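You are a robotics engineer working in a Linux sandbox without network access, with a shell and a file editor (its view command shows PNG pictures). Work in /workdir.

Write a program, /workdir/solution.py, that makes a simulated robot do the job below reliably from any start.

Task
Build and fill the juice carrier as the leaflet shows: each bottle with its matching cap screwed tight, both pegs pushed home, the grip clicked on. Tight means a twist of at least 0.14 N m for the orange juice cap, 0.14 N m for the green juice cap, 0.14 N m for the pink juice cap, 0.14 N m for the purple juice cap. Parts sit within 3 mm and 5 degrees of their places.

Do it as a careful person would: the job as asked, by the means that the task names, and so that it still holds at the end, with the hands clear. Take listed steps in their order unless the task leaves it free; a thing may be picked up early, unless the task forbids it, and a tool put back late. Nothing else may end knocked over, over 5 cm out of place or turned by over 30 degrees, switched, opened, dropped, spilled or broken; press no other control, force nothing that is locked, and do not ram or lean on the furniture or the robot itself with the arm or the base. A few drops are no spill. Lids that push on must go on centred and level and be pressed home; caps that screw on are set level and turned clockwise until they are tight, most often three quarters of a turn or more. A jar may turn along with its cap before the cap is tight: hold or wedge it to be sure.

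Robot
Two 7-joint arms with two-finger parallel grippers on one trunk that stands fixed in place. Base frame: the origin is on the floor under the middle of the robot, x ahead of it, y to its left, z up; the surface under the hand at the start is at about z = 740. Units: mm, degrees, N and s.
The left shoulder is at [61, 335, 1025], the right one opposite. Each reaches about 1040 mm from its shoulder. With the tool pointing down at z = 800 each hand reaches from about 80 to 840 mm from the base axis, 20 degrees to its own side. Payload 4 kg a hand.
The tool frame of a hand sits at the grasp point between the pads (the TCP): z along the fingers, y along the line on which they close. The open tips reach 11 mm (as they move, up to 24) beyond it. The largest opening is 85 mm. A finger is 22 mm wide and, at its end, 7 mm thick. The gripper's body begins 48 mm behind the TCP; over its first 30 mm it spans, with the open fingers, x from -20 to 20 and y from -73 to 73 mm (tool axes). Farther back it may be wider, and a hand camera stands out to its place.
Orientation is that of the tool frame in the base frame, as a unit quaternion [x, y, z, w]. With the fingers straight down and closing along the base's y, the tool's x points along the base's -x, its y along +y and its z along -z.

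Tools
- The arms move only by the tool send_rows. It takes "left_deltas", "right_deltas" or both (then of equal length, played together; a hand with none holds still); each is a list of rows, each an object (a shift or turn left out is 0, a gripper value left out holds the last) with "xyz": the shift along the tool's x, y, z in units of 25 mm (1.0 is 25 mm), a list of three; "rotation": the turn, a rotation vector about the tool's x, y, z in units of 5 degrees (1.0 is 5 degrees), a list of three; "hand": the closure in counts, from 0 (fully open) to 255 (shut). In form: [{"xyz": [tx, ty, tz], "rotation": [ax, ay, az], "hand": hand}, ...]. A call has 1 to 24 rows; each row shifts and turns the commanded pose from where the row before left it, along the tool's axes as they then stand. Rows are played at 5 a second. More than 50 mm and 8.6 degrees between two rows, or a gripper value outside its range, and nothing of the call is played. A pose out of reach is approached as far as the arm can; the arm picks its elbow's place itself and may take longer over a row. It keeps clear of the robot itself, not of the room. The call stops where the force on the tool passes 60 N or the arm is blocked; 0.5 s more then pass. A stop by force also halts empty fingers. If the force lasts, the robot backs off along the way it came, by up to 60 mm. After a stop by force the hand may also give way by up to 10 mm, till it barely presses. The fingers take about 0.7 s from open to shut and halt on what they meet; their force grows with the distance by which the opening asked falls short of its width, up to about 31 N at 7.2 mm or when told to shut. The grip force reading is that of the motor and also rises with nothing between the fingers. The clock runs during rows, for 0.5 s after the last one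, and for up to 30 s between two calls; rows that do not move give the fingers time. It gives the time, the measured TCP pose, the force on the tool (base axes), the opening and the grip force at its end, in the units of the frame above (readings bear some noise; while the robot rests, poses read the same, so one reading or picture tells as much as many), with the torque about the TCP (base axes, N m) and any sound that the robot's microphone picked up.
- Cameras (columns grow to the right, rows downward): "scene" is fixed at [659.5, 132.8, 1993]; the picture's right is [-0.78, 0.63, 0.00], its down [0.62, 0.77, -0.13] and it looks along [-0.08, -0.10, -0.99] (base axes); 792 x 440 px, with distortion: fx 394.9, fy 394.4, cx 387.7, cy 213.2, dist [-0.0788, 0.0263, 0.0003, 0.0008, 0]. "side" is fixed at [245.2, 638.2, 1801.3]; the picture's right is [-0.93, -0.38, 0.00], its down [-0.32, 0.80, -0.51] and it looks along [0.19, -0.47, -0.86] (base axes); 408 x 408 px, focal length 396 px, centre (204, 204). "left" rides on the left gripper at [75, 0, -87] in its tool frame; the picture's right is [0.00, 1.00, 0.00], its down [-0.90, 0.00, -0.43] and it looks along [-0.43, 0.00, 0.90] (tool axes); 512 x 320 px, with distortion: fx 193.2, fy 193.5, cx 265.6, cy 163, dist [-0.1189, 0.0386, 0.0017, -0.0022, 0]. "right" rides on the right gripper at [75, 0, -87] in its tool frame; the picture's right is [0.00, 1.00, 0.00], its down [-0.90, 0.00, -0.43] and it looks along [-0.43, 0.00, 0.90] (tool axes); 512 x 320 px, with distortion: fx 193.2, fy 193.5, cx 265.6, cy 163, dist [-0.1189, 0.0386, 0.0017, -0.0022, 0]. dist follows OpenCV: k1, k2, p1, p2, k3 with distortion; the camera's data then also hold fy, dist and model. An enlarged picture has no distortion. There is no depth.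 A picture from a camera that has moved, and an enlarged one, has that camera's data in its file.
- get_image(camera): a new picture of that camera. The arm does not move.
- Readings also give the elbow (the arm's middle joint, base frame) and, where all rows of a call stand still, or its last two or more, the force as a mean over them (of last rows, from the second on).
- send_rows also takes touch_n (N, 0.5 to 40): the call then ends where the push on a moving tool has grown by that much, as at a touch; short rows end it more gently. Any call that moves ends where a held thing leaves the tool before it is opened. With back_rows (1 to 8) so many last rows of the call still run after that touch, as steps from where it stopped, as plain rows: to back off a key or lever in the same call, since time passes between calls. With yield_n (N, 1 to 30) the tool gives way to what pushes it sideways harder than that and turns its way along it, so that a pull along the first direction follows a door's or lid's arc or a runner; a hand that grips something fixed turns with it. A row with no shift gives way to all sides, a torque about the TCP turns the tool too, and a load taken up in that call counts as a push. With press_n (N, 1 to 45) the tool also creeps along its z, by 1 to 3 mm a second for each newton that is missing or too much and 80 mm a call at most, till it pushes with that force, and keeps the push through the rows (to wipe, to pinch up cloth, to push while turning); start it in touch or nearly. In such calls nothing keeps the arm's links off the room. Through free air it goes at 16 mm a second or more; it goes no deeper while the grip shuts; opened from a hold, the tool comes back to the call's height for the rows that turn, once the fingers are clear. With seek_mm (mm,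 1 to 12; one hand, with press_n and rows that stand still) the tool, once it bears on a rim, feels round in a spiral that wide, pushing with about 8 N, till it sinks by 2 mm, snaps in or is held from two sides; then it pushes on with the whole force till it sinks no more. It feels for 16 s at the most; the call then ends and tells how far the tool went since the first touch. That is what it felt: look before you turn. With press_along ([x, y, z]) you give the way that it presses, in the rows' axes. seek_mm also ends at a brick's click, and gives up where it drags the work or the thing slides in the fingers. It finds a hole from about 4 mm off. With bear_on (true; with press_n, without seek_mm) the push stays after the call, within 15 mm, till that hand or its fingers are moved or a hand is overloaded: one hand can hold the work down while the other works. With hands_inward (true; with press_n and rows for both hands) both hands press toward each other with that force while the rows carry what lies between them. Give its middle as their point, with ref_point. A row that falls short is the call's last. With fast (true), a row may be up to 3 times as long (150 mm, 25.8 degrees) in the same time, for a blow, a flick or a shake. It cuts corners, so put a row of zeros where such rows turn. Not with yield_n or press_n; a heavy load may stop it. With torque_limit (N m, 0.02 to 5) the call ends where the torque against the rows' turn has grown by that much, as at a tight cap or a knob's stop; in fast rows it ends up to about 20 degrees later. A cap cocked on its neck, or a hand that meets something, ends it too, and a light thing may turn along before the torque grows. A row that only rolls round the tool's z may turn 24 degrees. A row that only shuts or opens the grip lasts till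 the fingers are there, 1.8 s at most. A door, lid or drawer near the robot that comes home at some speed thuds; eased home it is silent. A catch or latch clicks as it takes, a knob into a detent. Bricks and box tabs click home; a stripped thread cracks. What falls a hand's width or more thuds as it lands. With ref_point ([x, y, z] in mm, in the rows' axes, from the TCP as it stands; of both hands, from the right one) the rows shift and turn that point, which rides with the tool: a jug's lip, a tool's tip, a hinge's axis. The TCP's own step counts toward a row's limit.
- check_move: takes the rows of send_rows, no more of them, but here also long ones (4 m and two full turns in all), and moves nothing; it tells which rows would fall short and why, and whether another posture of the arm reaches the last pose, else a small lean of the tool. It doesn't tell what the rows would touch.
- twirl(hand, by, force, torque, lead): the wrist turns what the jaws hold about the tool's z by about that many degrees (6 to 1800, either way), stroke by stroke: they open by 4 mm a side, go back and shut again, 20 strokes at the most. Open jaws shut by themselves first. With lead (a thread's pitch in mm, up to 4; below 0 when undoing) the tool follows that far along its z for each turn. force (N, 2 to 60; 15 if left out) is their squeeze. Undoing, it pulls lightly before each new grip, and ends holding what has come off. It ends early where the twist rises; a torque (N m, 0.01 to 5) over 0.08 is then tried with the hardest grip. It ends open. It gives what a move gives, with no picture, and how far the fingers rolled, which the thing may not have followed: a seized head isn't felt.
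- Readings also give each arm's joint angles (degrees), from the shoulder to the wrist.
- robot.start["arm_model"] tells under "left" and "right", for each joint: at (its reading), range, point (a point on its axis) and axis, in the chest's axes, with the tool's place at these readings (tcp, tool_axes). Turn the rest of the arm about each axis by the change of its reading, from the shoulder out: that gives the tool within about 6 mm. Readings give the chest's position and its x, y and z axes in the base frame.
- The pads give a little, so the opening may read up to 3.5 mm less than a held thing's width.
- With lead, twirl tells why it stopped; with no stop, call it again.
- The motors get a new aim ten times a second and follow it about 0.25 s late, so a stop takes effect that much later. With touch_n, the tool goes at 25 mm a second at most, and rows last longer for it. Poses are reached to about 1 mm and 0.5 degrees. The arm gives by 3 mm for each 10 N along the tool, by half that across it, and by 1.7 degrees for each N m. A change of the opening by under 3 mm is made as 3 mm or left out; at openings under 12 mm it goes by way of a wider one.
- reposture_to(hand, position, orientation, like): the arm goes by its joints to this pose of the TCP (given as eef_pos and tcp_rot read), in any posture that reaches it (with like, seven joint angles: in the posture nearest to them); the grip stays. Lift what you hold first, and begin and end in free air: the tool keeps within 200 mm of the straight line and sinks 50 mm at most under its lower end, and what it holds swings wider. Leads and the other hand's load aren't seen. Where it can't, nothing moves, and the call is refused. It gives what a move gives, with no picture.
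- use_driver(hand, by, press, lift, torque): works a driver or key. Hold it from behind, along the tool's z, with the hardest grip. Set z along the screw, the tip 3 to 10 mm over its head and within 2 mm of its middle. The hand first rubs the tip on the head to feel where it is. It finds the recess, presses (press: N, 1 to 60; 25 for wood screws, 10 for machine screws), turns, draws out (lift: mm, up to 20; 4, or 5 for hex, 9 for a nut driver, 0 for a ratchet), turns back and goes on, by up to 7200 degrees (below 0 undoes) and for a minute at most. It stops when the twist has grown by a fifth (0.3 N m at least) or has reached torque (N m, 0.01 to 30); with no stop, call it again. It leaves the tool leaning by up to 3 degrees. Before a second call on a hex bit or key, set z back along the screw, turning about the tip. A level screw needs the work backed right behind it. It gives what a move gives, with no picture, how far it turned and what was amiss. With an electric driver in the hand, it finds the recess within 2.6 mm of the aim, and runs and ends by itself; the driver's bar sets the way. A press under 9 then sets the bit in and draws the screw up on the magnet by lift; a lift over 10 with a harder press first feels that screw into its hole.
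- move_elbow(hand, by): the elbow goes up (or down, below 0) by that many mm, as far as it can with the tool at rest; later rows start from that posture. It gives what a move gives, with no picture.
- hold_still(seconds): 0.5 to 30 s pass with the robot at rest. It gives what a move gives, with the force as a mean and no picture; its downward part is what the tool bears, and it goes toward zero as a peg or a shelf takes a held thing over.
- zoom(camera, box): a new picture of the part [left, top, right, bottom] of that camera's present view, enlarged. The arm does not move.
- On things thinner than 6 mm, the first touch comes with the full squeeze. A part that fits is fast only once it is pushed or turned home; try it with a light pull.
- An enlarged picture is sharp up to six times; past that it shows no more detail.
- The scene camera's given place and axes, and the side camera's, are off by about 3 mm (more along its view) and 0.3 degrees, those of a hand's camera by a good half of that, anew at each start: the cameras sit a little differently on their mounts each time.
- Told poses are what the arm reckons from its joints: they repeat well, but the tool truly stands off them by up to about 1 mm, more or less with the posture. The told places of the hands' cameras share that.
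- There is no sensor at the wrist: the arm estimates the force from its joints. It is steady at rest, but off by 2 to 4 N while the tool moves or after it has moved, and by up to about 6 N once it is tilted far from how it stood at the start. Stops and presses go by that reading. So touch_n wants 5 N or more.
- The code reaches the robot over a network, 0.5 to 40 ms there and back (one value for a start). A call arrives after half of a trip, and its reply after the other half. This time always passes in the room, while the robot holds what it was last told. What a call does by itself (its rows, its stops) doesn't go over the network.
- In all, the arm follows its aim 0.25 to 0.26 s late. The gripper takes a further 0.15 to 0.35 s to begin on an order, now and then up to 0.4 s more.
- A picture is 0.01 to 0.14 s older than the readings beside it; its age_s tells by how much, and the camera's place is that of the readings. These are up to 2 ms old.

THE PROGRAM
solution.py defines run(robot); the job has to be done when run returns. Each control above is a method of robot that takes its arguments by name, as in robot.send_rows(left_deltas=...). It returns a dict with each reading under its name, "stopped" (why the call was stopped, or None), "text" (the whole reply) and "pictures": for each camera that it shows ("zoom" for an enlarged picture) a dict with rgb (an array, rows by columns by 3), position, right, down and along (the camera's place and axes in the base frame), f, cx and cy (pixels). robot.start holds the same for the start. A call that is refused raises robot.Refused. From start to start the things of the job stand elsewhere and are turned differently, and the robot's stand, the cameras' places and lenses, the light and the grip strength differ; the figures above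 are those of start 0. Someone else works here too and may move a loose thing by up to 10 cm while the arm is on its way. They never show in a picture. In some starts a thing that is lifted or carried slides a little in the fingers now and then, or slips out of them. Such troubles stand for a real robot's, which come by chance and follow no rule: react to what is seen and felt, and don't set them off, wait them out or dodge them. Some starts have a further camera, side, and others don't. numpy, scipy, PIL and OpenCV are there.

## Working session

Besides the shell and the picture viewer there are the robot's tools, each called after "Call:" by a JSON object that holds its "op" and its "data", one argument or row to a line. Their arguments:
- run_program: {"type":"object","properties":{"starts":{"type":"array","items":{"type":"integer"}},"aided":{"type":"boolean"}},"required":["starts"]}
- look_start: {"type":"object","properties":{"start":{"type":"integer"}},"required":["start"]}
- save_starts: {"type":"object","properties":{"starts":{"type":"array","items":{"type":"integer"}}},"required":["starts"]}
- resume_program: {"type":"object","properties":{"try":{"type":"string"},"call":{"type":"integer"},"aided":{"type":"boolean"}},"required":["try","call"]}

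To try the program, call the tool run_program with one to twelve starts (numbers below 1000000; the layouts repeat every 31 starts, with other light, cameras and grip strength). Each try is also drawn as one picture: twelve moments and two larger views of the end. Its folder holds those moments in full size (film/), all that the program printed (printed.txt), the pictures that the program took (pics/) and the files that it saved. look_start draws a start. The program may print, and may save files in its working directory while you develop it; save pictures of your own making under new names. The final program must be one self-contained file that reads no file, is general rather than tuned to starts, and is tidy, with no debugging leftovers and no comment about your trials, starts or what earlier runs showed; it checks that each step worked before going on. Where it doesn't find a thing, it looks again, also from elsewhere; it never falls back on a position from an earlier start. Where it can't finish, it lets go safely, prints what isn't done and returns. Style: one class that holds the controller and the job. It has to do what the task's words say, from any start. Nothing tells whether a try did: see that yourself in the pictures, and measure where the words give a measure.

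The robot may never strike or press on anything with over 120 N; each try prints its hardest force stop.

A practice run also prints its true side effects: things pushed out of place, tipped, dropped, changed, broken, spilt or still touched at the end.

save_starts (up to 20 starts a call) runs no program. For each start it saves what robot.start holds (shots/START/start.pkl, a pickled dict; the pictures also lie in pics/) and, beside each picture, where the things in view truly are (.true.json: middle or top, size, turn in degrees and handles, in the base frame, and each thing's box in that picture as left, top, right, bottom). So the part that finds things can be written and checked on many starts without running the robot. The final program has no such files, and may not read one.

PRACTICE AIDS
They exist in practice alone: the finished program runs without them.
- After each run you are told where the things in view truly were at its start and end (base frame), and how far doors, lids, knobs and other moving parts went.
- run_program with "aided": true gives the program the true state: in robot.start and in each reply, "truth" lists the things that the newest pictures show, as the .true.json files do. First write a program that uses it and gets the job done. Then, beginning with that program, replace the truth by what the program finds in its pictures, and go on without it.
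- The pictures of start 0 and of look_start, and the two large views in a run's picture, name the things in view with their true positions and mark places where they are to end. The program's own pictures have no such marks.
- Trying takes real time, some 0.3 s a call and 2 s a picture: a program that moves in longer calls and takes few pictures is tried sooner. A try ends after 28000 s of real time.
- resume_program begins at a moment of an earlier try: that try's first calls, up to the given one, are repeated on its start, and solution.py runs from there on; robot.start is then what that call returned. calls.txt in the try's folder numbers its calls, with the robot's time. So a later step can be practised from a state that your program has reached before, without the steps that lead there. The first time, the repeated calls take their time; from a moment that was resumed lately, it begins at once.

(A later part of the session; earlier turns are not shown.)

```bash
cd /workdir && ls -la . src && cat build.sh && cat src/a_core.py
```

```text
.:
total 140
drwxr-xr-x  8 agent agent  4096 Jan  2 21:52 .
drwxr-xr-x 22 root  root   4096 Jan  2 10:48 ..
-rwxr-xr-x  1 agent agent   288 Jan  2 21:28 build.sh
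-rw-r--r--  1 agent agent  1532 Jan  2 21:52 dv.py
-rw-r--r--  1 agent agent  3194 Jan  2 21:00 explib.py
-rw-r--r--  1 agent agent  2585 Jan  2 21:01 geo.py
drwxr-xr-x  2 agent agent  4096 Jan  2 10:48 pics
drwxr-xr-x 24 agent agent  4096 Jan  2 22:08 runs
-rw-r--r--  1 agent agent   368 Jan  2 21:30 sheet.py
drwxr-xr-x 34 agent agent  4096 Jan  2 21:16 shots
-rw-r--r--  1 agent agent 48346 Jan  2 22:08 solution.py
drwxr-xr-x  2 agent agent  4096 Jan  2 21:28 src
drwxr-xr-x  3 agent agent  4096 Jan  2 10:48 start0
-rw-r--r--  1 agent agent   882 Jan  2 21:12 t1.py
-rw-r--r--  1 agent agent  1614 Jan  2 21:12 t2.py
-rw-r--r--  1 agent agent  1756 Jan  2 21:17 t3.py
-rw-r--r--  1 agent agent   581 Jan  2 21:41 t4.py
-rw-r--r--  1 agent agent   843 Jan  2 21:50 t5.py
-rw-r--r--  1 agent agent  2068 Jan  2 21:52 t6.py
drwxr-xr-x  2 agent agent  4096 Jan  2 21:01 tmp
-rw-r--r--  1 agent agent 10496 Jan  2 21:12 vis.py

src:
total 68
drwxr-xr-x 2 agent agent  4096 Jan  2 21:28 .
drwxr-xr-x 8 agent agent  4096 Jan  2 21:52 ..
-rw-r--r-- 1 agent agent 13688 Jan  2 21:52 a_core.py
-rw-r--r-- 1 agent agent  5661 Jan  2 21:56 c_parts.py
-rw-r--r-- 1 agent agent 12977 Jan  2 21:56 d_arm.py
-rw-r--r-- 1 agent agent  3459 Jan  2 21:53 dev.py
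-rw-r--r-- 1 agent agent 11890 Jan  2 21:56 e_job.py
-rw-r--r-- 1 agent agent   671 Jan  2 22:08 x.py
#!/bin/bash
# build.sh [tail files]: joins the sources into solution.py
cd /workdir/src && cat a_core.py $(ls b_*.py 2>/dev/null) c_parts.py d_arm.py e_job.py "$@" > ../solution.py && cd .. && python3 -c "
import time; t=time.time(); import solution; print('ok', round(time.time()-t,1))"
"""Builds and fills the juice carrier.

Lengths are in mm, angles in degrees, forces in N. A pose is a 4x4 matrix in the robot's base frame.
"""
import itertools

import cv2
import numpy as np
from scipy.optimize import least_squares
from scipy.spatial import ConvexHull
from scipy.spatial.transform import Rotation

X, Y, Z = np.eye(3)
inv, norm = np.linalg.inv, np.linalg.norm


# ------------------------------------------------------------------ poses

def frame(position=(0, 0, 0), yaw=0.0):
    c, s = np.cos(np.radians(yaw)), np.sin(np.radians(yaw))
    return np.array([[c, -s, 0, position[0]], [s, c, 0, position[1]], [0, 0, 1, position[2]], [0, 0, 0, 1]], float)


def turn(rotvec):
    pose = np.eye(4)
    pose[:3, :3] = cv2.Rodrigues(np.radians(np.asarray(rotvec, float)))[0]
    return pose


def apply(pose, points):
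    return np.asarray(points, float) @ pose[:3, :3].T + pose[:3, 3]


def place_of(pose):
    return pose[:3, 3]


def yaw_of(pose):
    return np.degrees(np.arctan2(pose[1, 0] - pose[0, 1], pose[0, 0] + pose[1, 1]))


def rotvec_of(pose):
    return Rotation.from_matrix(pose[:3, :3]).as_rotvec(degrees=True)


def moved(pose, axes, step):
    """The pose after a shift (step[:3]) and a turn (step[3:]) in the given axes."""
    return axes @ frame(step[:3]) @ turn(step[3:]) @ inv(axes) @ pose


def unit(v):
    return v / np.maximum(norm(v, axis=-1, keepdims=True), 1e-9)


def wrap(angle, period=360):
    return (angle + period / 2) % period - period / 2


# ------------------------------------------------------------------ shapes

def box(x, y, z):
    return np.array(list(itertools.product(x, y, z)), float)


def plate(outline, thickness):
    return np.array([(x, y, z) for x, z in outline for y in (-thickness / 2, thickness / 2)], float)


def ring(radius, z, half=0.0, n=24):
    """A circle, or with half > 0 a square with corners of that radius."""
    angle = (np.arange(n) + 0.5) * 2 * np.pi / n
    c, s = np.cos(angle), np.sin(angle)
    r = radius / np.cos(np.pi / n / 1.5)
    return np.c_[r * c + half * np.sign(c), r * s + half * np.sign(s), np.full(n, z)]


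def mirrored(*pieces, axis=0):
    return [piece * (1 - 2 * np.eye(3)[axis] * flip) for piece in pieces for flip in (0, 1)]


def edge_rows(a, b, n1, n2, spacing):
    """Points along an edge, each with the edge's direction and the normals of its two faces."""
    n = max(1, int(norm(b - a) / spacing))
    return [[a + (b - a) * (t + 0.5) / n, unit(b - a), n1, n2] for t in range(n)]


def hull_edges(hull, spacing):
    rows = []
    for i, neighbours in enumerate(hull.neighbors):
        for j in neighbours[neighbours > i]:
            n1, n2 = hull.equations[i, :3], hull.equations[j, :3]
            if n1 @ n2 < 0.9999:
                rows += edge_rows(*hull.points[np.intersect1d(hull.simplices[i], hull.simplices[j])], n1, n2, spacing)
    return np.array(rows)


def hull_skin(hull, spacing):
    """Points all over the surface, about that far apart."""
    points = []
    for a, b, c in hull.points[hull.simplices]:
        n = int(1.5 * max(norm(b - a), norm(c - a)) / spacing) + 1
        u, v = np.triu_indices(n + 1)
        points.append(a + np.outer(u, b - a) / n + np.outer(n - v, c - a) / n)
    points = np.vstack(points)
    return points[np.unique(np.floor(points / spacing), axis=0, return_index=True)[1]]


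def shape(*pieces, labels=(), spacing=3.0, bevel=0.5):
    """A body made of convex pieces, each given by its corner points, with labels given by their four corners."""
    hulls = [ConvexHull(piece) for piece in pieces]
    planes = [np.unique(hull.equations.round(5), axis=0) for hull in hulls]
    edges = []
    for k, hull in enumerate(hulls):
        rows = hull_edges(hull, spacing)
        for other in planes[:k] + planes[k + 1:]:
            rows = rows[(rows[:, 0] @ other[:, :3].T + other[:, 3]).max(1) > 0.4]
        edges.append(rows)
    for label in labels:
        normal = unit(np.cross(label[1] - label[0], label[2] - label[1]))
        edges += [edge_rows(label[k - 1], label[k], normal, normal, spacing) for k in range(4)]
    corners = np.vstack(pieces)
    return {"pieces": pieces, "planes": planes, "edges": np.vstack(edges), "bevel": bevel, "corners": corners,
            "skin": np.vstack([hull_skin(hull, 2 * spacing) for hull in hulls]),
            "bounds": np.array([corners.min(0), corners.max(0)])}


def gripper_boxes(gap):
    """The gripper with its camera and wrist, as boxes (lowest and highest corner) in the tool frame."""
    h = gap / 2
    tip = np.sqrt(57.15 ** 2 - (h - 5.5) ** 2) - 33
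    knuckle = 64 + 0.22 * h
    finger = [[(-11, h, tip - 7), (11, h + 7.5, tip)], [(-11, h, tip - 40), (11, h + 14, tip - 7)],
              [(-18, h, -60), (18, h + 14, tip - 38)]]
    depths, widths = np.linspace(tip - 41, -62, 6), np.linspace(min(h + 28, knuckle), knuckle, 6)
    finger += [[(-14, h, depths[k + 1]), (14, widths[k + 1], depths[k])] for k in range(5)]
    other = [[(a[0], -b[1], a[2]), (b[0], -a[1], b[2])] for a, b in finger]
    body = [[(-14, -knuckle, -80), (14, knuckle, -62)], [(-20, -43, -100), (20, 43, -48)],
            [(-54, -14, -122), (0, 14, -80)], [(0, -14, -130), (102, 14, -78)],
            [(-38, -22, -150), (38, 22, -92)], [(-22, -38, -150), (22, 38, -92)],
            [(0, -45, -172), (80, 45, -140)], [(-44, -44, -355), (44, 44, -140)]]
    return np.array(finger + other + body, float)


def box_distance(points, bounds):
    """Smallest distance from the points to the boxes; below zero where a point is inside."""
    if not len(points):
        return np.inf
    beyond = np.abs(points[:, None] - bounds.mean(1)) - (bounds[:, 1] - bounds[:, 0]) / 2
    return (norm(np.maximum(beyond, 0), axis=2) + np.minimum(beyond.max(2), 0)).min()


# ------------------------------------------------------------------ pictures

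def as_view(picture, correction=np.eye(4)):
    """A picture with its camera's pose and with brightness and colour on a logarithmic scale."""
    pose = frame(picture["position"])
    pose[:3, :3] = Rotation.from_matrix(np.c_[picture["right"], picture["down"], picture["along"]]).as_matrix()
    r, g, b = np.log(cv2.GaussianBlur(picture["rgb"].astype(np.float32), (0, 0), 1.0) + 25).transpose(2, 0, 1)
    tones = np.dstack([0.25 * (r + g + b), r - b, 1.2 * g - 0.6 * (r + b)])
    return {**picture, "pose": correction @ pose, "tones": tones, "covers": []}


def project(view, points):
    p = apply(inv(view["pose"]), points)
    depth = np.maximum(p[..., 2], 1.0)
    x, y = p[..., 0] / depth, p[..., 1] / depth
    if "dist" in view:
        k1, k2, p1, p2, _ = view["dist"]
        r2 = x * x + y * y
        k = 1 + k1 * r2 + k2 * r2 * r2
        x, y = x * k + 2 * p1 * x * y + p2 * (r2 + 2 * x * x), y * k + p1 * (r2 + 2 * y * y) + 2 * p2 * x * y
    return np.stack([view["cx"] + view["f"] * x, view["cy"] + view.get("fy", view["f"]) * y], -1) - 0.5


def sample(image, uv):
    uv = uv.astype(np.float32)
    return cv2.remap(image, uv[..., 0], uv[..., 1], cv2.INTER_LINEAR, borderMode=cv2.BORDER_REPLICATE)


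def hidden(points, eye, model, pose):
    """Which of the points the body hides from the eye."""
    back = inv(pose)
    start = apply(back, points)
    way = apply(back, eye) - start
    result = np.zeros(len(points), bool)
    for planes in model["planes"]:
        offset, rate = start @ planes[:, :3].T + planes[:, 3], way @ planes[:, :3].T
        t = -offset / np.where(np.abs(rate) < 1e-9, 1e-9, rate)
        enter = np.where(rate <= -1e-9, t, 0).max(1).clip(0)
        leave = np.where(rate > -1e-9, t, 1).min(1).clip(None, 1)
        result |= enter < leave
    return result


def visible_edges(view, model, pose, others):
    """Points and directions of the outline and the sharp edges that the picture should show."""
    eye = place_of(view["pose"])
    point = apply(pose, model["edges"][:, 0])
    along, n1, n2 = (model["edges"][:, 1:] @ pose[:3, :3].T).transpose(1, 0, 2)
    sight = unit(eye - point)
    f1, f2, bend = (n1 * sight).sum(1), (n2 * sight).sum(1), (n1 * n2).sum(1)
    outline = f1 * f2 <= 0
    keep = outline | ((f1 > 0.12) & (f2 > 0.12) & ((bend < 0.5) | (bend > 0.9999)))
    keep &= np.abs((along * sight).sum(1)) < 0.98
    outward = unit(n1 + n2)
    across = unit(np.cross(along, sight))
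    across *= np.sign((across * outward).sum(1))[:, None]
    point = point + model["bevel"] * (np.where(outline[:, None], across, outward) - (n1 + n2) / (1 + bend)[:, None])
    point, along, outward = point[keep], along[keep], outward[keep]
    uv = project(view, point)
    height, width = view["rgb"].shape[:2]
    keep = (uv > 3).all(1) & (uv < (width - 4, height - 4)).all(1) & ((point - eye) @ view["pose"][:3, 2] > 20)
    for body, place in [(model, pose), *others, *view["covers"]]:
        keep[keep] = ~hidden(point[keep] + (0.5 * model["bevel"] + 0.3) * outward[keep], eye, body, place)
    return point[keep], along[keep]


def edge_profiles(view, point, along, reach):
    """Strength of the picture's edges on a line across each model edge, in half pixels."""
    uv = project(view, point)
    tangent = unit(project(view, point + 0.1 * along) - uv)
    normal = tangent[:, ::-1] * (1, -1)
    line = uv[:, None] + np.arange(-reach - 1, reach + 1.1, 0.5)[None, :, None] * normal[:, None]
    tones = sum(sample(view["tones"], line + s * tangent[:, None]) for s in (-2, 0, 2)) / 3
    return uv, normal, norm(tones[:, 4:] - tones[:, :-4], axis=2) / 2


def nearest_peaks(strength, expected, window):
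    """Offset (pixels) and worth (0 to 1) of the best edge near the expected offset on each line."""
    middle = strength.shape[1] // 2
    left, centre, right = strength[:, :-2], strength[:, 1:-1], strength[:, 2:]
    offset = (np.arange(1, strength.shape[1] - 1) - middle) / 2
    offset = offset + 0.25 * (left - right) / np.minimum(left - 2 * centre + right, -1e-9)
    worth = np.where((centre >= left) & (centre > right), centre / (centre + 0.03), 0)
    best = (worth * np.exp(-0.5 * ((offset - expected[:, None]) / window).clip(-9, 9) ** 2)).argmax(1)
    rows = np.arange(len(best))
    return np.where(worth[rows, best] > 0, offset[rows, best], middle), worth[rows, best]


def best_step(flow, strength, state, scatter, rng):
    """Random search, coarse to fine, for the step that puts most model edges on picture edges."""
    pick = rng.permutation(len(flow))[:300]
    flow, worth = flow[pick], (strength / (strength + 0.03))[pick].astype(np.float32)
    middle = worth.shape[1] // 2
    steps = np.vstack([np.zeros(6), 1.2 * scatter * rng.standard_normal((3000, 6))])
    size = scatter * norm(flow, axis=1).mean()
    for shrink in (0.35, 0.17, 0.08, 0.04, 0.02):
        blur = max(0.7, 0.8 * shrink * size)
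        table = cv2.GaussianBlur(cv2.dilate(worth, np.ones((1, 2 * int(blur) + 1))), (0, 1), 1.5 * blur)
        table -= table.mean(1, keepdims=True)
        table[:, [0, -1]] = 0
        index = np.rint(middle + 2 * steps @ flow.T).astype(int).clip(0, 2 * middle)
        score = table[np.arange(len(flow)), index].mean(1) - 0.002 * ((steps + state) ** 2).sum(1)
        elite = steps[np.argsort(-score)[:30]]
        steps = np.vstack([elite, np.repeat(elite, 25, 0) + shrink * scatter * rng.standard_normal((750, 6))])
    return elite[0]


def fit(model, pose, views, spread, axes=None, others=()):
    """The pose near the given one at which the model's edges lie on the pictures' edges.

    spread is the expected error, as shifts and turns in the given axes (the body's own if left out).
    The result's support is the share of the edges that were found.
    """
    axes = pose if axes is None else axes
    spread = np.asarray(spread, float)
    rng = np.random.default_rng(0)
    state = np.zeros(6)
    for scatter in (1.0, 0.3, 0.0, 0.0):
        now = moved(pose, axes, state * spread)
        nudges = [moved(pose, axes, (state + 0.01 * e) * spread) @ inv(now) for e in np.eye(6)]
        parts = []
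        for view in views:
            point, along = visible_edges(view, model, now, others)
            if len(point):
                uv = project(view, point)
                flow = np.stack([project(view, apply(nudge, point)) - uv for nudge in nudges], 2) / 0.01
                parts.append((view, point, along, flow))
        if sum(len(part[1]) for part in parts) < 12:
            return {"pose": pose, "support": 0.0, "count": 0, "matches": []}
        reach = int(min(70, 6 + 2.5 * scatter * max(norm(part[3], axis=(1, 2)).mean() for part in parts)))
        probes = [edge_profiles(view, point, along, reach) for view, point, along, _ in parts]
        flow = np.vstack([np.einsum("nk,nkj->nj", probe[1], part[3]) for probe, part in zip(probes, parts)])
        strength = np.vstack([probe[2] for probe in probes])
        step = best_step(flow, strength, state, scatter, rng) if scatter else np.zeros(6)
        for window in (2.0, 1.5, 1.0, 1.0, 1.0):
            found, worth = nearest_peaks(strength, flow @ step, window)
            weight = 0.5 * worth ** 2 / (1 + ((found - flow @ step) / (0.7 * window)) ** 2) ** 2
            step = np.linalg.solve(flow.T @ (flow * weight[:, None]) + np.eye(6), flow.T @ (weight * found) - state)
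        state = state + step
    hit = (np.abs(found - flow @ step) < 1.0) & (worth > 0.25)
    cuts = np.cumsum([len(part[1]) for part in parts])[:-1]
    matches = [(part[0], apply(inv(now), part[1]), probe[0] + f[:, None] * probe[1], probe[1], w)
               for part, probe, f, w in zip(parts, probes, np.split(found, cuts), np.split(weight, cuts))]
    return {"pose": moved(pose, axes, state * spread), "support": hit.mean(), "count": len(hit), "matches": matches}
```

```bash
cd /workdir && cat src/c_parts.py
```

```text
# ------------------------------------------------------------------ the robot and the kit

TABLE = 740.0
SIDE = {"left": 1, "right": -1}
OTHER = {"left": "right", "right": "left"}
SHOULDER = np.array([61.0, 335.0, 1025.0])
WRIST = 309.5                  # from the TCP back to the wrist's middle
ARM_SPAN = (262.0, 724.0)      # from the shoulder to the wrist
EASY_TWIST = 140.0             # the tool's yaw in the middle of the last joint's range, to the arm's own side
DOWN = np.diag([-1.0, 1, -1, 1])

# Each model has its origin in the middle of its underside; boards lie along x.
MODELS = {
    "base": shape(box((-71.5, 71.5), (-72.9, 72.9), (0, 12)), *mirrored(
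        box((63.3, 71.5), (-72.9, 72.9), (12, 78)),
        *mirrored(box((57.6, 63.3), (4.3, 58.9), (12, 78)), box((57.6, 63.3), (65.6, 72.9), (12, 78)),
                  box((3.5, 57.6), (4.5, 7.5), (12, 20)), box((3.5, 6.5), (7.5, 59), (12, 20)), axis=1))),
    "slat": shape(box((-63, 63), (-3, 3), (0, 30)), spacing=2.0),
    "divider": shape(box((-58, 58), (-3, 3), (0, 30)), *mirrored(box((4.5, 58), (-3, 3), (30, 60))), spacing=2.0),
    "handle": shape(*mirrored(box((3.5, 63), (-4, 4), (0, 30)),
                              plate([(39.7, 139), (60.9, 139), (55.9, 165), (39.7, 165)], 8)),
                    box((-63, 63), (-4, 4), (30, 43.5)), box((-49, 49), (-4, 4), (43.5, 53)),
                    plate([(-63, 53), (63, 53), (63, 128), (60.9, 139), (-60.9, 139), (-63, 128)], 8),
                    plate([(-55.9, 165), (55.9, 165), (52, 185), (-52, 185)], 8), bevel=0.8),
    "peg": shape(box((-8.75, 8.75), (-7.9, 7.9), (0, 15.8)),
                 np.vstack([ring(3.9, -8.75, n=16), ring(3.9, -27, n=16), ring(2.1, -29.5, n=16)])[:, ::-1] + 7.9 * Z,
                 spacing=1.5, bevel=1.1),
    "grip": shape(box((-35, 35), (-8, 8), (14.5, 20)), *mirrored(box((-35, 35), (3.8, 8), (0, 14.5)), axis=1),
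                  spacing=2.0, bevel=1.0),
    "bottle": shape(np.vstack([ring(9, 0, 14.5), ring(9, 84, 14.5), ring(15, 100)]),
                    np.vstack([ring(15, 100), ring(15, 117.7)]),
                    labels=[apply(frame(yaw=yaw), box((23.7,), (-16.8, 16.8), (42.5, 73))[[0, 2, 3, 1]])
                            for yaw in (0, 90, 180, 270)]),
    "cap": shape(np.vstack([ring(18.5, 0, n=48), ring(18.5, 14, n=48)]), spacing=2.0),
    "rack": shape(box((-52, 52), (-158, 60), (0, 12)), *mirrored(
        *[box((0, 50), (y + s * 4, y + s * 9), (12, 22)) for y in range(-140, 1, 35) for s in (-1, 1)],
        *[box((0, 50), (40 + s * 5, 40 + s * 10), (12, 34)) for s in (-1, 1)]), spacing=4.0),
}
SYMMETRY = {"base": 180, "slat": 180, "divider": 180, "handle": 180, "peg": 360, "grip": 180, "bottle": 90, "cap": 30}

# Where the boards stand across the rack.
RACK_SLOTS = {"green slat 1": -140, "plain slat 1": -105, "green slat 2": -70, "plain slat 2": -35,
              "divider": 0, "handle": 40}

# The leaflet's view from above, in the frame of the carrier's base.
CELLS = {"purple": (-32, 33.2), "pink": (32, 33.2), "orange": (-32, -33.2), "green": (32, -33.2)}


def kind_of(name):
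    return next(word for word in name.split() if word in MODELS)


def model_of(name):
    return MODELS[kind_of(name)]


def grasp(point, width, opening, yaw=0, pitch=0, roll=0, inset=7, cost=0.0):
    """A hold with the pads on a point of a thing, that far (inset) from the finger tips.

    At yaw 0 the fingers come from above and close along the thing's y, with the camera on its -x side;
    pitch leans the hand towards +x. With roll the hand tips a board over in its slot, about the board's x.
    "pose" is the tool's pose relative to the held thing, "pick" relative to the thing as it stands.
    """
    tip = gripper_boxes(width)[0, 1, 2]
    pose = frame(point, yaw) @ turn(pitch * Y) @ DOWN @ frame((inset - tip) * Z)
    return {"pose": pose, "pick": moved(pose, frame(5 * Z), (0, 0, 0, roll, 0, 0)), "width": width,
            "opening": opening + 2 * (point[2] - 5) * abs(np.radians(roll)),
            "cost": cost + (pitch / 30) ** 2 + (roll / 4) ** 2}


def low_grasp(width, opening, yaw, pitch, cost=0.0):
    """A hold on a low thing, with the finger tips just over the table."""
    height = 2.5 + 6 * np.cos(np.radians(pitch)) + 11 * abs(np.sin(np.radians(pitch)))
    return grasp(height * Z, width, opening, yaw, pitch, inset=6, cost=cost)


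def bar_grasp(yaw, spin):
    """A level hold on the handle's top bar, with the lower finger in the hand hole."""
    pose = frame(175 * Z, yaw) @ turn(90 * Y) @ turn(spin * Z) @ frame(-14 * Z)
    return {"pose": pose, "pick": pose, "width": 20, "opening": 30, "cost": 0.0}


LEANS = (0, 15, -15, 30, -30, 45, -45)
GRASPS = {
    "base": [grasp((64.5 * side, y, 66), 14, 40, yaw, pitch, inset=14, cost=abs(y) / 40)
             for side in (-1, 1) for y in (0, 28, -28) for yaw in (90, 270) for pitch in LEANS],
    "slat": [grasp((0, 0, 30 - depth / 2), 6, 16, yaw, 0, roll, depth / 2, (16 - depth) / 8)
             for yaw in (0, 180) for roll in (0, 5, -5) for depth in (16, 10)],
    "divider": [grasp((43 * side, 0, 53), 6, 16, 90 - 90 * side, pitch, roll)
                for side in (-1, 1) for pitch in (0, 10, 20) for roll in (0, 4, -4, 8, -8)],
    "handle": [bar_grasp(yaw, spin) for yaw in (90, 270) for spin in (0, 180)],
    "bottle": [grasp((0, 0, 110), 28, 60, yaw, pitch, inset=8) for yaw in range(0, 360, 30) for pitch in LEANS],
    "cap": [low_grasp(37, 62, yaw, 0) for yaw in range(0, 360, 30)],
    "peg": [low_grasp(16, 40, 180, pitch) for pitch in (-28, -36)],
    "grip": [grasp((0, 0, 14), 16, 40, yaw, pitch, inset=6) for yaw in (0, 180) for pitch in LEANS],
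}
```

```bash
cd /workdir && cat src/d_arm.py
```

```text
def tool_pose(numbers):
    """The tool's pose from six numbers: its place, its lean from straight down (two) and its twist."""
    return frame(numbers[:3]) @ turn((*numbers[3:5], 0)) @ frame(yaw=numbers[5]) @ DOWN


def tool_numbers(hand, pose):
    """The inverse of tool_pose, with the twist inside the range of that hand's last joint."""
    lean = unit(np.cross(-Z, pose[:3, 2])) * np.degrees(np.arccos(np.clip(-pose[2, 2], -1, 1)))
    middle = EASY_TWIST * SIDE[hand]
    return np.r_[place_of(pose), lean[:2], middle + wrap(yaw_of(turn(-lean) @ pose @ DOWN) - middle)]


def arm_vector(hand, pose):
    return place_of(pose) - WRIST * pose[:3, 2] - SHOULDER * (1, SIDE[hand], 1)


def strain(hand, pose):
    """Zero for a comfortable pose, infinite for one out of reach."""
    span = norm(arm_vector(hand, pose))
    twist = abs(tool_numbers(hand, pose)[5] - EASY_TWIST * SIDE[hand])
    if not ARM_SPAN[0] <= span <= ARM_SPAN[1] or twist > 160:
        return np.inf
    return (max(0, span - 680, 320 - span) / 30) ** 2 + (max(0, twist - 100) / 35) ** 2


def within_reach(hand, pose):
    """The pose, shifted level towards or away from the shoulder as far as is needed."""
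    arm = arm_vector(hand, pose)
    level = np.sqrt(max(np.clip(norm(arm), ARM_SPAN[0], ARM_SPAN[1]) ** 2 - arm[2] ** 2, 0))
    return frame(unit(arm * (1, 1, 0)) * (level - norm(arm[:2]))) @ pose


def poses_between(hand, start, end, step=45.0):
    a, b = tool_numbers(hand, start), tool_numbers(hand, end)
    n = int(max(norm((b - a)[:3]) / step, (norm((b - a)[3:5]) + abs(b[5] - a[5])) / 8)) + 1
    return [tool_pose(a + (b - a) * (k + 1) / n) for k in range(n)]


def rows_along(start, poses):
    steps = [inv(a) @ b for a, b in zip([start, *poses], poses)]
    return [{"xyz": (place_of(s) / 25).tolist(), "rotation": (rotvec_of(s) / 5).tolist()} for s in steps]


def closure(gap):
    return int(np.clip(round((85.1 - gap) * 3), 0, 255))


def finger_cover(gap):
    """The fingers as a body that hides things from the hand's camera."""
    planes = [np.c_[np.r_[np.eye(3), -np.eye(3)], np.r_[-high, low] - (1.5, 0, 1.5, 1.5, 0, 1.5)]
              for low, high in gripper_boxes(gap)[:16]]
    return {"planes": planes}


class Setback(Exception):
    """An attempt has failed in a way that may be tried again."""


class CarrierJob:
    """Controls both arms and does the job."""

    def __init__(self, robot):
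        self.robot = robot
        self.reading = dict(robot.start)
        self.table = TABLE
        self.things = {}                                   # pose of each thing that is not in a hand
        self.built = []                                    # the parts that are in the carrier
        self.held = {hand: None for hand in SIDE}          # name and pose in the tool frame
        self.aim = {hand: self.tool(hand) for hand in SIDE}
        self.aim_checks = {hand: 1 for hand in SIDE}
        self.lens = {camera: as_view(picture) for camera, picture in robot.start["pictures"].items()}
        self.mount = {hand: inv(self.tool(hand)) @ self.lens[hand]["pose"] for hand in SIDE}
        self.mount_error = {hand: None for hand in SIDE}

    # -------------------------------------------------------------- readings and plain moves

    def call(self, control, **arguments):
        reply = getattr(self.robot, control)(**arguments)
        self.reading.update(reply)
        return reply

    def tool(self, hand):
        pose = frame(self.reading[f"{hand}_eef_pos"])
        pose[:3, :3] = Rotation.from_quat(self.reading[f"{hand}_tcp_rot"]).as_matrix()
        return pose

    def gap(self, hand):
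        return self.reading[f"{hand}_finger_gap"]

    def force(self, hand):
        return np.array(self.reading[f"{hand}_wrist_force"], float)

    def reset_aim(self, hand):
        self.aim[hand], self.aim_checks[hand] = self.tool(hand), 1

    def follow(self, hand, poses, gap=None, **options):
        """Moves through the poses. Returns whether the hand got to the last one."""
        for first in range(0, len(poses), 24):
            part = poses[first:first + 24]
            rows = rows_along(self.aim[hand], part)
            if gap is not None:
                rows[0]["hand"] = closure(gap)
            reply = self.call("send_rows", **{f"{hand}_deltas": rows}, **options)
            self.aim[hand] = part[-1]
            if reply["stopped"]:
                self.reset_aim(hand)
                return False
        error = inv(self.aim[hand]) @ self.tool(hand)
        if norm(place_of(error)) > 4 or norm(rotvec_of(error)) > 2:
            self.reset_aim(hand)
            return False
        if not options and norm(place_of(error)) < 1.5:
            # Rows start from the robot's own aim, which is only known as the mean of where the tool stops.
            self.aim_checks[hand] += 1
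            share = 1 / min(self.aim_checks[hand], 8)
            self.aim[hand] = self.aim[hand] @ frame(share * place_of(error)) @ turn(share * rotvec_of(error))
        return True

    def slide(self, hand, goal, step=45.0, **options):
        """A straight move that ends at rest."""
        return self.follow(hand, poses_between(hand, self.aim[hand], goal, step) + [goal], **options)

    def set_gap(self, hand, gap):
        self.call("send_rows", **{f"{hand}_deltas": [{"hand": closure(gap)}]})

    # -------------------------------------------------------------- the room

    def pose(self, name):
        for hand, load in self.held.items():
            if load and load[0] == name:
                return self.tool(hand) @ load[1]
        return self.things[name]

    def note(self, name, pose):
        """Notes where a thing is. What stands in the base, or with it in the rack, goes along."""
        group = [name]
        if name == "base":
            group += self.built
        elif name not in self.built and name in ("rack", *RACK_SLOTS):
            group = [other for other in ("rack", *RACK_SLOTS) if other in self.things and other not in self.built]
        change = pose @ inv(self.things[name])
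        for other in group:
            self.things[other] = change @ self.things[other]

    def bodies(self, *skipped):
        """Model and pose of everything that stands in the room, but for the named things."""
        return [(model_of(name), pose) for name, pose in self.things.items() if name not in skipped]

    def obstacles(self, *skipped):
        return np.vstack([apply(pose, model["skin"]) for model, pose in self.bodies(*skipped)])

    def clearance(self, tool, gap, points, load=None):
        """Free distance round the gripper, and round what it holds, at that pose."""
        boxes = gripper_boxes(gap)
        lowest = apply(tool, boxes.mean(1))[:, 2] - (boxes[:, 1] - boxes[:, 0]) / 2 @ np.abs(tool[2, :3])
        local = apply(inv(tool), points)
        near = (np.abs(local[:, 0] - 24) < 110) & (np.abs(local[:, 1]) < 105) & (local[:, 2] < 56)
        result = min(30, lowest.min() - self.table + 8, box_distance(local[near], boxes))
        if load:
            model, pose = model_of(load[0]), tool @ load[1]
            result = min(result, box_distance(apply(inv(pose), points), model["bounds"][None]),
                         apply(pose, model["corners"])[:, 2].min() - self.table + 8)
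        return result

    def route(self, hand, goal, gap):
        """The lowest way to the goal that keeps clear of everything: straight, or up, across and down."""
        start, load, points = self.aim[hand], self.held[hand], self.obstacles()[::3]
        margin = min(24, self.clearance(start, gap, points, load), self.clearance(goal, gap, points, load)) - 2
        top = max(start[2, 3], goal[2, 3])
        best = (-np.inf, None)
        for level in (None, *np.arange(top, max(top + 60, 1170), 30)):
            corners = [start, goal]
            if level is not None:
                corners[1:1] = [frame((level - pose[2, 3]) * Z) @ pose for pose in corners]
            corners = [start, *[within_reach(hand, pose) for pose in corners[1:-1]], goal]
            legs = [[within_reach(hand, pose) for pose in poses_between(hand, a, b, 36)[:-1]] + [b, b]
                    for a, b in zip(corners, corners[1:])]
            poses = sum(legs, [])
            probes = sum([poses_between(hand, a, b, 20) for a, b in zip([start, *poses], poses)], [])
            free = min(self.clearance(pose, gap, points, load) for pose in probes)
            if free > best[0] + 1:
                best = (free, poses)
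            if free >= margin:
                break
        return sum([poses_between(hand, a, b) for a, b in zip([start, *best[1]], best[1])], [])

    def travel(self, hand, goal, gap=None):
        if not self.follow(hand, self.route(hand, goal, max(self.gap(hand), gap or 0)), gap):
            if not self.slide(hand, goal):
                raise Setback(f"the {hand} hand did not get to its goal")

    def park(self, hand):
        """Takes the hand out to its own side, out of the other's way and out of the pictures."""
        side = SIDE[hand]
        rest = tool_pose([250, 560 * side, 1030, 0, 0, 110 * side])
        if norm(place_of(self.aim[hand]) - place_of(rest)) > 10:
            self.travel(hand, rest, 85)

    # -------------------------------------------------------------- looking

    def picture(self, camera, points=None, margin=12.0):
        """A new picture, enlarged to the points with that margin (mm) round them."""
        lens = dict(self.lens[camera])
        if camera in SIDE:
            lens["pose"] = self.tool(camera) @ self.mount[camera]
        size = np.array(lens["rgb"].shape[1::-1])
        picture = None
        if points is not None:
            uv = project(lens, np.vstack([points + margin * d for d in np.r_[np.eye(3), -np.eye(3)]]))
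            low, high = uv.min(0).clip(0, size), uv.max(0).clip(0, size)
            half = size / 2 * max(((high - low) / size).max(), 1 / 5)
            if half[0] < 0.45 * size[0]:
                middle = ((low + high) / 2).clip(half, size - half)
                corners = np.r_[middle - half, middle + half].round().astype(int).tolist()
                picture = self.call("zoom", camera=camera, box=corners)["pictures"]["zoom"]
        picture = picture or self.call("get_image", camera=camera)["pictures"][camera]
        if camera not in SIDE:
            return as_view(picture)
        tool, error = self.tool(camera), self.mount_error[camera]
        view = as_view(picture, np.eye(4) if error is None else tool @ error @ inv(tool))
        view["covers"] = [(finger_cover(self.gap(camera)), tool)]
        return view

    def corners(self, *names):
        return np.vstack([apply(self.pose(name), model_of(name)["corners"]) for name in names])

    def refine(self, name, view, shift, angle):
        """Fits a standing thing to a picture, up to about that shift and turn from where it is thought to be."""
        spread = (shift, shift, 0.7, 0.05, 0.05, 0.01 if kind_of(name) == "cap" else angle)
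        loads = [(model_of(load[0]), self.pose(load[0])) for load in self.held.values() if load]
        result = fit(model_of(name), self.pose(name), [view], spread, others=self.bodies(name) + loads)
        self.seen(name, view, result)
        return result

    def calibrate(self, hand):
        """Finds how the hand's camera sits on its mount, from views of the base from all round."""
        shots = []
        for twist, height in ((-100, 170), (0, 215), (100, 170)):
            place = place_of(self.pose("base")) + height * Z
            self.travel(hand, tool_pose([*place, 0, 0, (EASY_TWIST + twist) * SIDE[hand]]), 85)
            view = self.picture(hand, self.corners("base"))
            rough = self.refine("base", view, 4, 2)
            result = fit(MODELS["base"], rough["pose"], [view], (1, 1, 1, 0.4, 0.4, 0.4), view["pose"])
            self.seen("base", view, result)
            if result["support"] < 0.35:
                raise Setback("the base is not where it should be")
            shots.append((self.tool(hand), *result["matches"][0]))
        base, camera = self.pose("base"), frame(place_of(self.mount[hand]))

        def unpack(v):
            return moved(np.eye(4), camera, v[:6]), base @ frame(v[6:9], v[9])

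        def residuals(v):
            error, pose = unpack(v)
            parts = [np.r_[v[:6], v[8]] / (2, 2, 2, 0.3, 0.3, 0.3, 1)]
            for tool, view, points, uv, normal, weight in shots:
                shown = project({**view, "pose": tool @ error @ inv(tool) @ view["pose"]}, apply(pose, points))
                parts.append(((shown - uv) * normal).sum(1) * np.sqrt(weight))
            return np.concatenate(parts)

        solution = least_squares(residuals, np.zeros(10))
        self.mount_error[hand], self.things["base"] = unpack(solution.x)
        print("calibrated", hand, solution.x.round(2), np.sqrt(np.mean(solution.fun ** 2)).round(3))

    def seen(self, name, view, result):
        pass
```

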